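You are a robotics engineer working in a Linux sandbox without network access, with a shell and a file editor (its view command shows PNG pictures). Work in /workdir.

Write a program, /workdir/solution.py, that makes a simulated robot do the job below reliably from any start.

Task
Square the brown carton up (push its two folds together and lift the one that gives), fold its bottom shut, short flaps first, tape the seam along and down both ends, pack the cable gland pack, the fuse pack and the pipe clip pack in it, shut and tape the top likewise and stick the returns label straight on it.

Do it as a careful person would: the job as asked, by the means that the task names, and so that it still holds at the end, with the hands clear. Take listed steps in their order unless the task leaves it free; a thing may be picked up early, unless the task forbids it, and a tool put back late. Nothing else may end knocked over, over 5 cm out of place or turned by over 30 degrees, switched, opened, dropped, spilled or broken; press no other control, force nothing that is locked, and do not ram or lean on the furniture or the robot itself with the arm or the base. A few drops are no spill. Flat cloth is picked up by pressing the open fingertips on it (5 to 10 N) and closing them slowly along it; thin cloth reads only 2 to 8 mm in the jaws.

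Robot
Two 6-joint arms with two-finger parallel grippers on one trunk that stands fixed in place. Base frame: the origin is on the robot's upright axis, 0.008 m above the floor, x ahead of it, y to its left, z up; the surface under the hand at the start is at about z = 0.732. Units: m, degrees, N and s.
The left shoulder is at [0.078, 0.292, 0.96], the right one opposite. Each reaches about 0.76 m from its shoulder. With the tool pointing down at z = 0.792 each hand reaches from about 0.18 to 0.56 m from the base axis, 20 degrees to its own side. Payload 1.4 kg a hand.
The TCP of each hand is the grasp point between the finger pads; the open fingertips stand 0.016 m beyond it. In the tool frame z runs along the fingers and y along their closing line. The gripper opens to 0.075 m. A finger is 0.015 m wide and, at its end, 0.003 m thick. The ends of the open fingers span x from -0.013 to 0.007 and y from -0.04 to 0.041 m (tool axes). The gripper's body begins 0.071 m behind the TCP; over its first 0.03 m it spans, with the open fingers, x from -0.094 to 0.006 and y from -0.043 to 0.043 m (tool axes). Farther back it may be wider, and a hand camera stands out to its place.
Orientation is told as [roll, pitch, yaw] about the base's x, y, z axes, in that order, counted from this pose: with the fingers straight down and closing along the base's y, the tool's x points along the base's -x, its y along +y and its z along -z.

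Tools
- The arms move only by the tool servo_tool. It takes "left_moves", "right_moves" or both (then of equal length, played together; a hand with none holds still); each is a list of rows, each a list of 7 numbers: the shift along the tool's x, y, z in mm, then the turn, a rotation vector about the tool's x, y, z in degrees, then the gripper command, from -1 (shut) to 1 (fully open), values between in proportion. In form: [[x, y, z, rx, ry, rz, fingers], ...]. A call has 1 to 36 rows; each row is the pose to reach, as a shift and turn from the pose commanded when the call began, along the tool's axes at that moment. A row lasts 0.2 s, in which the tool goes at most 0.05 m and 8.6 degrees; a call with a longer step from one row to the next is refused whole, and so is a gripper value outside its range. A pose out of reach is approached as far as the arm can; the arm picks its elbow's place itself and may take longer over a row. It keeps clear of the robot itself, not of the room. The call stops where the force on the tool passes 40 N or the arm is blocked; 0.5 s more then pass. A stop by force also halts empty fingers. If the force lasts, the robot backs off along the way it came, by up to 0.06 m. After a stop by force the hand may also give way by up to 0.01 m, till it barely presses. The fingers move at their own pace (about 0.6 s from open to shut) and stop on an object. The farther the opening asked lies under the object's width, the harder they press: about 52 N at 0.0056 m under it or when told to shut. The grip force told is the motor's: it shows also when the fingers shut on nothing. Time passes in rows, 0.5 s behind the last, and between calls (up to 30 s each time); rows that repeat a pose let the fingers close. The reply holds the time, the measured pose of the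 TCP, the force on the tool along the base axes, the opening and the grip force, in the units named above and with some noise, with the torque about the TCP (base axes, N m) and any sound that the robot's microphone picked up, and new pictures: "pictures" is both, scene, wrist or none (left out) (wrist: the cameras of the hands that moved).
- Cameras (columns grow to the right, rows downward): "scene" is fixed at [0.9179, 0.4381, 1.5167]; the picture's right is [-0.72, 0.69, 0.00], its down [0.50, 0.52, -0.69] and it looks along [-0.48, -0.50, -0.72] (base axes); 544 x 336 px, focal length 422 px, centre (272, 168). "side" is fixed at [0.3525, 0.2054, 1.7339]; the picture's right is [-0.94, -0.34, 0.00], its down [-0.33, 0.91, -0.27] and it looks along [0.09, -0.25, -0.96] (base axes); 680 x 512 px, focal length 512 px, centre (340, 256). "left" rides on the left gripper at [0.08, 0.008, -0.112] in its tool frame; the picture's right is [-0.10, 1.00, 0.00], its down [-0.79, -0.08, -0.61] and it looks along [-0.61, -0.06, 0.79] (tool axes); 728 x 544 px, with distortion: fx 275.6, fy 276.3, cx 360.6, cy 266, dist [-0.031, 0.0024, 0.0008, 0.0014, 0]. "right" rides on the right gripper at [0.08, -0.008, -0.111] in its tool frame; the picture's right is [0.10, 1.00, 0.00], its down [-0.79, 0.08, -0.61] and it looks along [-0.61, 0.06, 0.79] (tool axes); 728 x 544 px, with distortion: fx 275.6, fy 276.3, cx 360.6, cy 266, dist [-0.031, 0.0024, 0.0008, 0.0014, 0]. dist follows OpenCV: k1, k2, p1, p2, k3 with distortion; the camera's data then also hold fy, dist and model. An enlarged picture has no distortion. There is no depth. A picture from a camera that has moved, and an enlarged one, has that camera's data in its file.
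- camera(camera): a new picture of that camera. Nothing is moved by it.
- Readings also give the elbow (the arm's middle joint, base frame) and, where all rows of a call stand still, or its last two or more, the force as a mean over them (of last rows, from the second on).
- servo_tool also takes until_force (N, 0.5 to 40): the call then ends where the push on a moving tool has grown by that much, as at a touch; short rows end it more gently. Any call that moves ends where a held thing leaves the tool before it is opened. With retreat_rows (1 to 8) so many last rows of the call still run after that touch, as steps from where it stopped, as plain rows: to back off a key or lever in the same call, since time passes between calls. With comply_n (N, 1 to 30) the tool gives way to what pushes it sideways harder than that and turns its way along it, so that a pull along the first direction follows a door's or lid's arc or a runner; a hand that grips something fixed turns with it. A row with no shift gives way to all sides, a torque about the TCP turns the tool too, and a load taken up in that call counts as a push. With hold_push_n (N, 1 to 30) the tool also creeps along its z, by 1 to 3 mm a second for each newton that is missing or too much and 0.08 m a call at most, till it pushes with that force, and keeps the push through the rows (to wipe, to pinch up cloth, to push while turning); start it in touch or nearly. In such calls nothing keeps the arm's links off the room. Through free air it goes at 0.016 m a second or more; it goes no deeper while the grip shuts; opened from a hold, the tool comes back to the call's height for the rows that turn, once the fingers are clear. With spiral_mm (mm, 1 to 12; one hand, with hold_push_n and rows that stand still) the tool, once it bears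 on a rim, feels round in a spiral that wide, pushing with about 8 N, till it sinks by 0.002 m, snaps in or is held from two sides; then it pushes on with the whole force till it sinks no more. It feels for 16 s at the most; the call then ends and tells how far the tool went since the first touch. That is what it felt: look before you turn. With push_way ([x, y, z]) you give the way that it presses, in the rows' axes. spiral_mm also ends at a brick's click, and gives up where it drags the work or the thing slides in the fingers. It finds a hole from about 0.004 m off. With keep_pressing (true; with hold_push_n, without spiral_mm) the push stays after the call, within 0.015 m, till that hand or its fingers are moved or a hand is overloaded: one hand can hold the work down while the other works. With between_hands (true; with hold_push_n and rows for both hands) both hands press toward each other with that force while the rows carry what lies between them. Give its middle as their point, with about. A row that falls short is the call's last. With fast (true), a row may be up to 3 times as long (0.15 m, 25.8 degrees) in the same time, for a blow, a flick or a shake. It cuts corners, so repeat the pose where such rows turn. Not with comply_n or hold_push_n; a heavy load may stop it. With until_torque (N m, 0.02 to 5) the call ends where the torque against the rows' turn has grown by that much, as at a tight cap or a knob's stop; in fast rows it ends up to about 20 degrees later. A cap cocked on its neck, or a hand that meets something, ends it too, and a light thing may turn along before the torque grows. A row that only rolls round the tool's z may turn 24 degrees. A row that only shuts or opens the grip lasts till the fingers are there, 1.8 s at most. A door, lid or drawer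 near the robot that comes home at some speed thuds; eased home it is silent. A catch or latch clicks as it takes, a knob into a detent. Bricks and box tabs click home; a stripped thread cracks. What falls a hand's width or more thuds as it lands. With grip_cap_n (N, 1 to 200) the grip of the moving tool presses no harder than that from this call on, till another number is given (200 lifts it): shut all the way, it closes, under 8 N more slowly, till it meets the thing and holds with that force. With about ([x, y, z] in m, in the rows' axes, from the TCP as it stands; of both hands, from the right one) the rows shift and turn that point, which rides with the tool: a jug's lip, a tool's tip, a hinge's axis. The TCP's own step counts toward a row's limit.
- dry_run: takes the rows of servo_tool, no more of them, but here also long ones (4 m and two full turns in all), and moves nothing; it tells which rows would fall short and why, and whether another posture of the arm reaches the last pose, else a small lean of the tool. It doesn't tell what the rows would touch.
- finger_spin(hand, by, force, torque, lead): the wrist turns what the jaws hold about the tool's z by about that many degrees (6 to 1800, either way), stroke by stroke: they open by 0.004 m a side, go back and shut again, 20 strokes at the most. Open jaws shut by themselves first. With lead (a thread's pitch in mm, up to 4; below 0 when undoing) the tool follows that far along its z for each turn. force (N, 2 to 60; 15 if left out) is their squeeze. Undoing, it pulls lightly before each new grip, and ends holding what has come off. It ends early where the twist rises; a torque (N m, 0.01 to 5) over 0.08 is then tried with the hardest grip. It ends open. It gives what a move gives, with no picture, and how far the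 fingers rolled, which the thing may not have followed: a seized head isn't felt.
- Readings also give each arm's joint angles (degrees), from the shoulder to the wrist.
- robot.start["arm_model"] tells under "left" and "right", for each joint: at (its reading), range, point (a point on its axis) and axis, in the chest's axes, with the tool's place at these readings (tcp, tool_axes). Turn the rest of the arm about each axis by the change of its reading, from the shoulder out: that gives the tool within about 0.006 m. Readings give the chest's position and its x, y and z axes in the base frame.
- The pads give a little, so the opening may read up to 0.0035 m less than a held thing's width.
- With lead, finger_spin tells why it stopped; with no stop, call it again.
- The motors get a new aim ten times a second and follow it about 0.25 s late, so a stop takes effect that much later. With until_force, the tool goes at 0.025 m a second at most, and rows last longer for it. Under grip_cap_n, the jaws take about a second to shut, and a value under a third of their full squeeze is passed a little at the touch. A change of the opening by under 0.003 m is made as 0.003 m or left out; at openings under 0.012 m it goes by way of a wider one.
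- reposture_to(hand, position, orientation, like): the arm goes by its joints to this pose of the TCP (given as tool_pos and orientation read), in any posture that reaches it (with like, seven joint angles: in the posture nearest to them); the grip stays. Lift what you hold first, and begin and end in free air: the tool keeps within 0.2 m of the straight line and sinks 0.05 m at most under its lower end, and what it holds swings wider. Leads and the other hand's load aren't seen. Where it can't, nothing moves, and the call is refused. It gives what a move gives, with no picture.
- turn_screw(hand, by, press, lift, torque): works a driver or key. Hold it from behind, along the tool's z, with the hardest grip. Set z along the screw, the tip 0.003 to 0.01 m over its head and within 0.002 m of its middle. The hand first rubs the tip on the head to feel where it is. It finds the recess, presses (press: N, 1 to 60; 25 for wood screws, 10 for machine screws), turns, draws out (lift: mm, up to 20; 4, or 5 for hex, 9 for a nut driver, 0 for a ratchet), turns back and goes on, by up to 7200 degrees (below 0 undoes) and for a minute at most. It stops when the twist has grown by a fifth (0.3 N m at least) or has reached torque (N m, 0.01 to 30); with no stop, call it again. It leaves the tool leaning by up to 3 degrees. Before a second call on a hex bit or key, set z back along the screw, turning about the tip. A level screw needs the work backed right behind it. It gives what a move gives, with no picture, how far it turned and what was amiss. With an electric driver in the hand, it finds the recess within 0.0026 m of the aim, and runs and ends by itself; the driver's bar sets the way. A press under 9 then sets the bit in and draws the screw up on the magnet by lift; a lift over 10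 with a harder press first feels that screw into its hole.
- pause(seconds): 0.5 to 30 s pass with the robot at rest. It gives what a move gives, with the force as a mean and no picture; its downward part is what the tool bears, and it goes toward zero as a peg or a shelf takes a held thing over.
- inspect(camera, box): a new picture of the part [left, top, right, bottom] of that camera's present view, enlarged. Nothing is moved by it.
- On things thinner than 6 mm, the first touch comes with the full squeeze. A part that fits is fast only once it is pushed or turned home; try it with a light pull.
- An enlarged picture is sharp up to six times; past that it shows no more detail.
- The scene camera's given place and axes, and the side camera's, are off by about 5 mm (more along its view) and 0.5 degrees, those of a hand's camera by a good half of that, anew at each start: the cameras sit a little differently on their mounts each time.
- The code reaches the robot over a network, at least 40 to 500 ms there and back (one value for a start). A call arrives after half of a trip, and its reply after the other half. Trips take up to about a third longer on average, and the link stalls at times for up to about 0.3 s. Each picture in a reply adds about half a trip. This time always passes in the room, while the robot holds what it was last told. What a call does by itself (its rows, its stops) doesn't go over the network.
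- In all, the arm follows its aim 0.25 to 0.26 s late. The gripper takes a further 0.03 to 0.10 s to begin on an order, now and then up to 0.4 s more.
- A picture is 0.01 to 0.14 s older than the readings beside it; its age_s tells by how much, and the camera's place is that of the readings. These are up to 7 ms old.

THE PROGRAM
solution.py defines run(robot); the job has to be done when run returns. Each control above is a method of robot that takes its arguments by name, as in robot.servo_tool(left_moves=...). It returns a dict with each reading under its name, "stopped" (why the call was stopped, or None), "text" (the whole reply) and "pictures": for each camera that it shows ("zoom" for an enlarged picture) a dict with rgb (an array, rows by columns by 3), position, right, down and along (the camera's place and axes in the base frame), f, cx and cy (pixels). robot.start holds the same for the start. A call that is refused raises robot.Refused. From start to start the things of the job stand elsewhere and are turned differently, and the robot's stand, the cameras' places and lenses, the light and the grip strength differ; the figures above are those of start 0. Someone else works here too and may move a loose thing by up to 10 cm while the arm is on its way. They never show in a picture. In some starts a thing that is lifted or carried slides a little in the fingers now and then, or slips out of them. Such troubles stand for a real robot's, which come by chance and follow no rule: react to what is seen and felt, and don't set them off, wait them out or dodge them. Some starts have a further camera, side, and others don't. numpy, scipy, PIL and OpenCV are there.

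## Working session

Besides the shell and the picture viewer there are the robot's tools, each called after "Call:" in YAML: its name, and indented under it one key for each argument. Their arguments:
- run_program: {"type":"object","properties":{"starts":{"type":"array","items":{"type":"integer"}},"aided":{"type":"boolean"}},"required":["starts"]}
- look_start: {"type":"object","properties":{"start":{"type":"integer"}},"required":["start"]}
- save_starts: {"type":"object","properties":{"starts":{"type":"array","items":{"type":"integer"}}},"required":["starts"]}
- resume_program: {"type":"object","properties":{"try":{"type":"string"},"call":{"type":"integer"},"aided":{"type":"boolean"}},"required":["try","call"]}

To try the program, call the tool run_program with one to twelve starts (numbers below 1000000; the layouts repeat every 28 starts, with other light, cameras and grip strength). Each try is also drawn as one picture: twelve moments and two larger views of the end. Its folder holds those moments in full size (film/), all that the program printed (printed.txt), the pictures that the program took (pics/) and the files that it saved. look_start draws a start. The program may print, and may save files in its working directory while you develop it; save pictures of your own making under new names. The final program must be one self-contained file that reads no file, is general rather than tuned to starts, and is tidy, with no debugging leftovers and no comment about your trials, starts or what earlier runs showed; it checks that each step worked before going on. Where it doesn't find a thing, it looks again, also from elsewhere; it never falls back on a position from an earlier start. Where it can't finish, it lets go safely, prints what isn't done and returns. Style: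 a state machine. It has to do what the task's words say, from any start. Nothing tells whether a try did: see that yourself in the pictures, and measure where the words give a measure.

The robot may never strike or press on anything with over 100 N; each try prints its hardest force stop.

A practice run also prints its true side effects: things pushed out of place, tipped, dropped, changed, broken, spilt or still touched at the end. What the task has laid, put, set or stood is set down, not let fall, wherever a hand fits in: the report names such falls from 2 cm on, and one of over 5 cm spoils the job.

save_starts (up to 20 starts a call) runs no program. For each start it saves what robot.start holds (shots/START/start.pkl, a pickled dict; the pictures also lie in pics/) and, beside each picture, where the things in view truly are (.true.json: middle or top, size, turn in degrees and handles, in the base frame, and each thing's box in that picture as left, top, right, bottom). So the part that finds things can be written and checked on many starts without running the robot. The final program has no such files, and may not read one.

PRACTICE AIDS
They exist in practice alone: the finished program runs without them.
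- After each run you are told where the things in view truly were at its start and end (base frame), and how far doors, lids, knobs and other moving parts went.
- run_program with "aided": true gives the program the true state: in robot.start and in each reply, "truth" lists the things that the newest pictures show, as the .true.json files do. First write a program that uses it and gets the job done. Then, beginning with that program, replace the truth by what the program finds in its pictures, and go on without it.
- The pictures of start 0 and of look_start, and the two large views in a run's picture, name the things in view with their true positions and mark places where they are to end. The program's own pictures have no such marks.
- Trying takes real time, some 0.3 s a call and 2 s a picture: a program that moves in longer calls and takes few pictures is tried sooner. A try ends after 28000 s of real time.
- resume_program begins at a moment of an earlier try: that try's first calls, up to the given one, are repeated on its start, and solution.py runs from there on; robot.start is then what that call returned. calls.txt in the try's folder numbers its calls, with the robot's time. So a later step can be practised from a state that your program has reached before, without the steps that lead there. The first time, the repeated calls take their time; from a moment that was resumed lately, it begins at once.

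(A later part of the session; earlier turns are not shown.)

Call:
run_program:
  starts: [408,409]
  aided: false

```text
start 408: the program ran to its end; ended at 1268 s after 783 calls; force stops 0; side effects: none; picture: runs/146_start408/film.png
truly, at the start (base frame, m): brown carton middle [0.505, -0.146, 0.738], turned -111.0 degrees; cable gland pack middle [0.361, 0.223, 0.756], turned -94.0 degrees; brown carton inside top [0.463, -0.13, 0.815], turned -111.0 degrees; fuse pack middle [0.491, 0.052, 0.746], turned -177.0 degrees; pipe clip pack middle [0.499, 0.215, 0.755], turned 175.0 degrees; returns label middle [0.615, 0.075, 0.812], turned -99.0 degrees; brown carton back bottom flap middle [0.368, -0.254, 0.747], turned to 0.0 degrees (shut 90.0, open 0.0); brown carton right bottom flap middle [0.359, -0.288, 0.741], turned to -0.0 degrees (shut 90.0, open 0.0); brown carton front bottom flap middle [0.422, -0.114, 0.738], turned to 0.0 degrees (shut 90.0, open 0.0); brown carton back wall middle [0.451, -0.286, 0.747], turned to 178.0 degrees (shut 90.0, open 0.0); brown carton left bottom flap middle [0.438, -0.083, 0.745], turned to 0.0 degrees (shut 90.0, open 0.0); brown carton left wall middle [0.517, -0.113, 0.745], turned to 2.0 degrees (shut 90.0, open 0.0); brown carton back top flap middle [0.534, -0.318, 0.747], turned to 0.0 degrees (shut 90.0, open 0.0); brown carton front top flap middle [0.588, -0.178, 0.738], turned to 0.0 degrees (shut 90.0, open 0.0); brown carton left top flap middle [0.597, -0.144, 0.745], turned to 0.0 degrees (shut 90.0, open 0.0); label feeder middle [0.641, 0.071, 0.774], turned -99.0 degrees
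truly, at the end (base frame, m): brown carton middle [0.497, -0.042, 0.789], turned -43.0 degrees; cable gland pack middle [0.504, -0.106, 0.764], turned -46.0 degrees; brown carton inside top [0.444, -0.099, 0.744], turned -43.0 degrees; fuse pack middle [0.48, -0.134, 0.793], turned 137.0 degrees; pipe clip pack middle [0.462, -0.156, 0.763], turned 137.0 degrees; returns label middle [0.473, -0.076, 0.841], turned -132.0 degrees; brown carton back top flap middle [0.422, -0.131, 0.839], turned to 90.2 degrees (shut 90.0, open 0.0); brown carton back wall middle [0.396, -0.159, 0.789], turned to 92.1 degrees (shut 90.0, open 0.0); brown carton right top flap middle [0.499, -0.151, 0.836], turned to 90.0 degrees (shut 90.0, open 0.0); brown carton left top flap middle [0.393, -0.049, 0.836], turned to 90.0 degrees (shut 90.0, open 0.0); brown carton front top flap middle [0.471, -0.07, 0.839], turned to 90.3 degrees (shut 90.0, open 0.0); brown carton right wall middle [0.528, -0.177, 0.789], turned to 87.9 degrees (shut 90.0, open 0.0); brown carton back bottom flap middle [0.422, -0.131, 0.738], turned to 90.0 degrees (shut 90.0, open 0.0); brown carton left wall middle [0.364, -0.025, 0.789], turned to 87.9 degrees (shut 90.0, open 0.0); brown carton left bottom flap middle [0.393, -0.049, 0.742], turned to 89.7 degrees (shut 90.0, open 0.0); brown carton front bottom flap middle [0.471, -0.07, 0.738], turned to 90.0 degrees (shut 90.0, open 0.0)
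truly, parts that move: brown carton back bottom flap turns from 90 (shut) to 0 (open) degrees: 0 at the start, -7.8 to 90.3 on the way, 90 at the end; brown carton right bottom flap turns from 90 (shut) to 0 (open) degrees: -0 at the start, -0 to 114.4 on the way, 89.7 at the end; brown carton front bottom flap turns from 90 (shut) to 0 (open) degrees: 0 at the start, 0 to 90.3 on the way, 90 at the end; brown carton back wall turns from 90 (shut) to 0 (open) degrees: 178 at the start, 45 to 178 on the way, 92.1 at the end; brown carton left bottom flap turns from 90 (shut) to 0 (open) degrees: 0 at the start, 0 to 121 on the way, 89.7 at the end; brown carton left wall turns from 90 (shut) to 0 (open) degrees: 2 at the start, 2 to 135 on the way, 87.9 at the end; brown carton back top flap turns from 90 (shut) to 0 (open) degrees: 0 at the start, -0.9 to 90.3 on the way, 90.2 at the end; brown carton front top flap turns from 90 (shut) to 0 (open) degrees: 0 at the start, -9.3 to 90.3 on the way, 90.3 at the end
turn: the carton has slipped from between the hands
turn: the carton has slipped from between the hands
turn: the carton has slipped from between the hands
The job is done.

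start 409: the program ran to its end; ended at 962 s after 703 calls; force stops 0; side effects: none; picture: runs/146_start409/film.png
truly, at the start (base frame, m): brown carton middle [0.468, 0.028, 0.747], turned -73.0 degrees; cable gland pack middle [0.383, 0.209, 0.765], turned 0.0 degrees; brown carton inside top [0.425, 0.015, 0.824], turned -73.0 degrees; fuse pack middle [0.486, 0.23, 0.755], turned -74.0 degrees; pipe clip pack middle [0.488, 0.44, 0.764], turned -58.0 degrees; returns label middle [0.614, 0.271, 0.82], turned -113.0 degrees; brown carton left bottom flap middle [0.376, 0.037, 0.753], turned to 0.0 degrees (shut 90.0, open 0.0); brown carton front bottom flap middle [0.383, 0.002, 0.747], turned to 0.0 degrees (shut 90.0, open 0.0); brown carton back bottom flap middle [0.427, -0.141, 0.756], turned to 0.0 degrees (shut 90.0, open 0.0); brown carton left wall middle [0.457, 0.062, 0.753], turned to 2.0 degrees (shut 90.0, open 0.0); brown carton right bottom flap middle [0.441, -0.174, 0.75], turned to -0.0 degrees (shut 90.0, open 0.0); brown carton back wall middle [0.512, -0.115, 0.756], turned to 178.0 degrees (shut 90.0, open 0.0); brown carton left top flap middle [0.538, 0.087, 0.753], turned to 0.0 degrees (shut 90.0, open 0.0); brown carton right wall middle [0.522, -0.149, 0.75], turned to 2.0 degrees (shut 90.0, open 0.0); brown carton front top flap middle [0.552, 0.055, 0.747], turned to 0.0 degrees (shut 90.0, open 0.0); label feeder middle [0.638, 0.262, 0.783], turned -113.0 degrees
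truly, at the end (base frame, m): brown carton middle [0.516, -0.033, 0.798], turned -42.0 degrees; cable gland pack middle [0.537, -0.092, 0.772], turned -42.0 degrees; brown carton inside top [0.464, -0.09, 0.753], turned -42.0 degrees; fuse pack middle [0.52, -0.123, 0.802], turned -43.0 degrees; pipe clip pack middle [0.484, -0.148, 0.771], turned -41.0 degrees; returns label middle [0.49, -0.071, 0.85], turned -132.0 degrees; brown carton back top flap middle [0.441, -0.121, 0.848], turned to 90.2 degrees (shut 90.0, open 0.0); brown carton back wall middle [0.416, -0.15, 0.798], turned to 91.9 degrees (shut 90.0, open 0.0); brown carton right top flap middle [0.519, -0.142, 0.844], turned to 90.0 degrees (shut 90.0, open 0.0); brown carton left top flap middle [0.412, -0.041, 0.844], turned to 90.0 degrees (shut 90.0, open 0.0); brown carton front top flap middle [0.49, -0.061, 0.848], turned to 90.3 degrees (shut 90.0, open 0.0); brown carton back bottom flap middle [0.441, -0.121, 0.747], turned to 90.0 degrees (shut 90.0, open 0.0); brown carton right wall middle [0.548, -0.167, 0.798], turned to 88.1 degrees (shut 90.0, open 0.0); brown carton left wall middle [0.383, -0.016, 0.798], turned to 88.1 degrees (shut 90.0, open 0.0); brown carton left bottom flap middle [0.412, -0.041, 0.751], turned to 89.7 degrees (shut 90.0, open 0.0); brown carton front bottom flap middle [0.49, -0.061, 0.747], turned to 90.0 degrees (shut 90.0, open 0.0)
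truly, parts that move: brown carton left bottom flap turns from 90 (shut) to 0 (open) degrees: 0 at the start, 0 to 113.6 on the way, 89.7 at the end; brown carton front bottom flap turns from 90 (shut) to 0 (open) degrees: 0 at the start, -2.6 to 90.3 on the way, 90 at the end; brown carton back bottom flap turns from 90 (shut) to 0 (open) degrees: 0 at the start, -7.7 to 90.3 on the way, 90 at the end; brown carton left wall turns from 90 (shut) to 0 (open) degrees: 2 at the start, 2 to 135 on the way, 88.1 at the end; brown carton right bottom flap turns from 90 (shut) to 0 (open) degrees: -0 at the start, -0 to 117.2 on the way, 89.7 at the end; brown carton back wall turns from 90 (shut) to 0 (open) degrees: 178 at the start, 45 to 178 on the way, 91.9 at the end; brown carton left top flap turns from 90 (shut) to 0 (open) degrees: 0 at the start, 0 to 118.5 on the way, 90 at the end; brown carton right wall turns from 90 (shut) to 0 (open) degrees: 2 at the start, 2 to 135 on the way, 88.1 at the end
The job is done.
```

View /workdir/runs/146_start408/film.png

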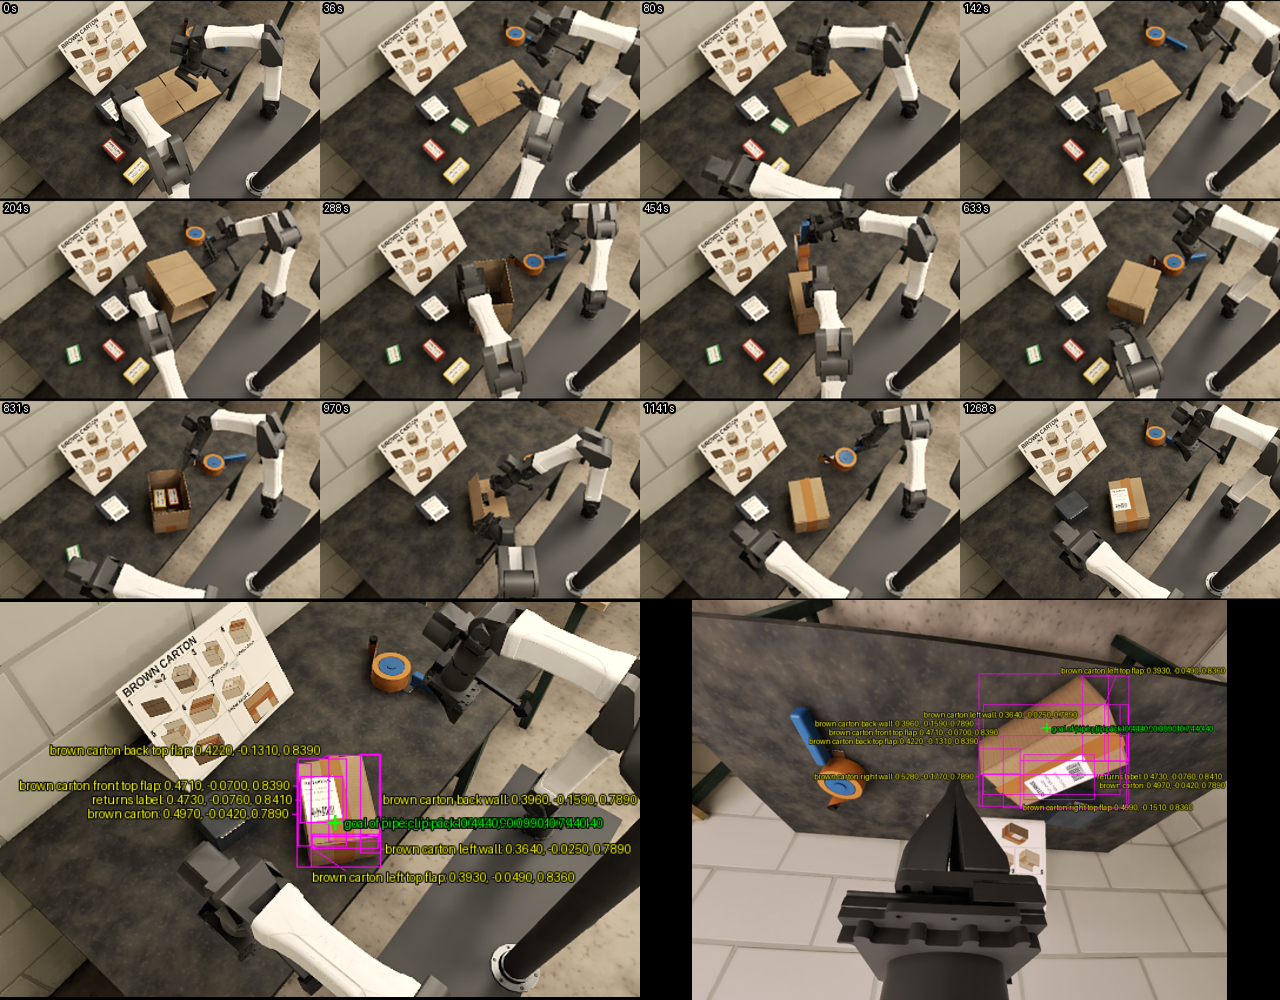

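```bash
cd /workdir && ls runs/146_start408 runs/146_start408/film; ls runs/146_start408/pics | wc -l; ls runs/146_start408/pics | tail -12; cat job1.py
```

```text
runs/146_start408:
calls.txt
film
film.png
pics
printed.txt
solution.py

runs/146_start408/film:
00_0s.png
01_36s.png
02_80s.png
03_142s.png
04_204s.png
05_288s.png
06_454s.png
07_633s.png
08_831s.png
09_970s.png
10_1141s.png
11_1268s.png
500
830_left.json
830_left.png
831_right.json
831_right.png
833_zoom.json
833_zoom.png
834_zoom.json
834_zoom.png
835_left.json
835_left.png
836_right.json
836_right.png


class Squaring(Looking):
    """From the flat carton to the tube that stands bottom up."""

    def arrange(self):
        """Makes room: puts packs aside and slides the flat carton to where both hands can get at its folds."""
        room, body = self.room, self.body
        if self.carton and self.glimpse():
            return self.stand
        self.carton, self.work = None, plan_place(room)
        if self.setbacks['square']:
            room.flat.gauge(self.glances(room.flat.T[:3, 3], 0.3))
        if room.flat.corner > FLAT:
            return self.square
        for _ in range(4):
            self.sight(room.flat)
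            path, claimed = plan_layout(body.arms, room, self.work)
            for pack in room.packs:
                if pack.block().distance(claimed).min() < 0.01:
                    self.put_aside(pack, claimed)
            if len(path) == 1:
                return self.square
            choices = [(0, 0.1, 0.01), (-0.04, 0.15, 0.01), (-0.09, 0.16, 0.01)], [(0, -0.1, 0.011)]
            self.slide(body.arms, path, [points @ path[3, :3, :3] for points in choices], room.around())
            room.flat.T = path[-1]
        raise Setback('the flat carton does not slide into place')

    def square(self):
        """Pushes the folds together, lifts the right one, and folds the carton well past square, since it springs back.
        With each attempt the right finger meets its fold at another height."""
        body, room = self.body, self.room
        slants = rate_squaring(body.arms, room.flat.T[None], room.around(*room.packs))[1][0]
        gap = (0.011, 0.007, 0.014)[self.setbacks['square'] % 3]

        def ways(stage, force, down=(0, 0), raised=0.0):
            A, B = (room.flat.T @ T for T in at_folds(*stage, slants=slants, gap=gap))
            push = force * unit(app(B, TIP) - app(A, TIP))
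            return (Way(A, push * [1, 1, 0] - down[0] * Z, 0),
                    Way(shifted(B, raised * Z), -push - down[1] * Z, np.interp(stage[0], [20, 45], [gap, 0.025])))

        def squeeze(*steps, speed=0.06):
            for step in steps:
                body.move(*ways(*step), speed=speed)
                if max(np.linalg.norm(arm.error()) for arm in body.arms) > 0.065:
                    raise Setback('a finger has slipped off its fold')
            return np.linalg.norm(app(self.left.T, TIP) - app(self.right.T, TIP))

        def let_go():
            body.move(*(backed(arm.goal, 0.05) for arm in body.arms), speed=0.1)

        def prise():
            span = squeeze((beside, 0, (4, 3)), ((FLAT,), 8, (4, 3)), ((FLAT,), 12, (5, 4)), speed=0.05)
            squeeze(((FLAT,), 14, (5, -1), 0.02), ((FLAT,), 21, (6, -1), 0.03), speed=0.04)
            if squeeze(*OPENING[:3]) > span - 0.011:
                squeeze(((18,), 13, (4, 0)), ((FLAT,), 10), (beside, 0))
                let_go()
                raise Setback('the carton has not opened')
            return OPENING[3:]

        corner = room.flat.corner
        beside = corner, 0, 0.035, 0.009 if corner == FLAT else 0.015
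        self.bring({arm: Way(shifted(way.T, 0.04 * Z), gap=way.gap) for arm, way in zip(body.arms, ways(beside, 0))})
        if not self.sight(room.flat):
            return self.arrange
        squeeze((beside, 0), speed=0.05)
        squeeze(*prise() if corner == FLAT else [((corner,), 5, (4, 0))] + [step for step in OPENING if step[0][0] > corner])
        squeeze(*((overfolded(angle), 5, (-0.5, -0.5)) for angle in (90, 110, 125, 140)), speed=0.08)
        body.wait(8)
        squeeze(((120, 22, 0.08), 3), ((97, 0, 0.09), 1.5), ((88, 0, 0.09), 0.5), ((80, 0, 0.09, 0.012), 0))
        let_go()
        self.carton = Carton(room.flat.T @ LYING)
        if not self.glimpse() or self.right.clearance(self.right.q, self.carton.blocks()) < 0.015:
            self.pull_free(ways((90, 0, 0.09), 0)[1].T)
        if abs(self.carton.corner - 90) < 15:
            self.done.add('square the carton')
        return self.stand

    def pull_free(self, T):
        """The carton comes along with the right hand if a fingertip is caught in the slot between two flaps. That hand
        then returns to its pose at the fold, and the left one holds the carton down and askew, which widens the slot."""
        body, (left, right) = self.body, self.body.arms
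        self.carton = Carton(self.room.flat.T @ LYING)
        body.go(right, T, speed=0.06)
        R, off = gripping(-Z, 70)
        poses = at(app(self.carton.B, [(0.02, 0.079 + up, 0) for up in (0.04, 0)]), R)
        above, on = Options(left, poses, [self.obstacles()] * 2, 0, off).best(right.balls(right.q)[None]).poses
        body.travel(left, above, self.obstacles(), 0)
        body.go(left, [on, Way(on, -8 * Z)], speed=0.05)
        askew = self.carton.B[:3, :2] @ [cos(110), sin(110) - 1] * WIDTH
        body.move(Way(shifted(on, askew), -8 * Z), [shifted(T, askew), backed(shifted(T, askew), 0.08), backed(T, 0.07)], speed=0.04)
        body.go(left, [Way(on, -4 * Z), on, above], speed=0.06)
        body.clear(left, right)
        self.locate()

    def stand(self):
        """Takes the lying carton by its upper flap and stands it on its other end."""
        if self.carton.B[2, 2] > 0.5:
            return self.take_pack if self.carton.upper_end() == 'top' else self.turn_gun
        self.lift_by_flap()
        return self.stand

    def lift_by_flap(self):
        """Where the hand cannot get at the flap, the carton is only brought back to where it ought to lie."""
        body, arm, carton = self.body, self.left, self.carton
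        path = stand_path(carton, self.work)
        try:
            poses, balls, _ = plan_stand(arm, path, carton.corner, self.room.around())
        except Setback:
            return self.lift_by_walls(0.02 * Y, 0.102, self.work @ ON_ITS_SIDE if carton.lower == SHUT else self.room.flat.T @ LYING)
        self.stand_by(self.right, [Balls(balls.reshape(-1, 4))] + [block for B in path for block in carton.at(B).blocks()])
        body.travel(arm, poses[0], self.obstacles(), 0.05)
        if self.moved():
            return
        body.go(arm, [poses[1], Way(shifted(poses[1], 0.005 * Z), gap=0.018)], speed=0.1)
        if body.grip(arm, 0, 40) < 0.001:
            raise Setback('the flap was missed')
        arm.carry(1.0, app(inv(poses[2]), path[1, :3, 3]))
        standing = shifted(self.work, -carton.ends()[0] * Z)
        carton.others = [standing, carton.B]
        body.go(arm, list(poses[2:-2]), speed=0.12)
        body.settle(arm)
        body.go(arm, poses[-2], speed=0.04)
        carton.B = standing
        arm.carry()
        body.go(arm, [poses[-2], Way(poses[-2], gap=0.012)], rest=3)
        body.grip(arm, 0.05)
        body.go(arm, poses[-1], speed=0.1)
        self.locate()

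    def lift_by_walls(self, pivot, height, there):
        """Both hands lift the carton between two fingertips, under which it is free to swing, and set it down in a new pose."""
        body, carton = self.body, self.carton
        try:
            path, plans = plan_lift(body.arms, carton, there, pivot, self.room.z + height, self.room.around())
        except Setback:
            return self.shove(there)

        def lead(k, squeeze, lift=0.0, speed=0.06):
            body.move(*(Way(plan.poses[k], arm.sign * squeeze * path[k][:3, 0] + lift * Z) for arm, plan in zip(body.arms, plans)), speed=speed)
            if max(np.linalg.norm(arm.error()) for arm in body.arms) > 0.016:
                body.move(*(shifted(arm.goal, -0.03 * arm.sign * path[k][:3, 0]) for arm in body.arms), speed=speed)
                body.clear(*body.arms)
                raise Setback('the carton has slipped from between the hands')

        self.bring({arm: Way(plan.poses[0], gap=0) for arm, plan in zip(body.arms, plans)})
        if self.moved():
            return
        body.settle(*body.arms)
        for squeeze in (0, 3, SQUEEZE):
            lead(1, squeeze)
        carton.others = [there, path[3] @ inv(path[2]) @ carton.B]
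        for k in (2, 3, 4, 5):
            lead(k, SQUEEZE, 0.5, 0.04)
        carton.B = there
        for k, squeeze in ((5, 3), (5, 0), (6, 0)):
            lead(k, squeeze)
        for arm in body.arms:
            self.rest(arm, self.obstacles())
        self.locate()

    def shove(self, there):
        plan, arm = plan_shove(self.body.arms, self.carton, there, self.room.around())
        self.prod(arm, plan, self.moved)
        self.locate()

    def centre(self, loose=()):
        """Finds the standing carton, and brings it back to the work place if it has strayed."""
        for _ in range(3):
            B = self.locate(loose)
            off, turn = np.linalg.norm((B - self.work)[:2, 3] - [0.01, 0]), heading(B[:, 0]) - heading(self.work[:, 0])
            if off < 0.04 and -6 < turn < 10 and overreach(B) < max(0.015, overreach(self.work) + 0.012):
                break
            if self.carton.lower == OPENED and max(self.carton.upper) < 30:
                self.lift_by_flap()
            else:
                height = -self.carton.ends()[0]
                self.lift_by_walls(0.02 * Z, height + 0.023, shifted(self.work, height * Z))
        return self.carton.B
```

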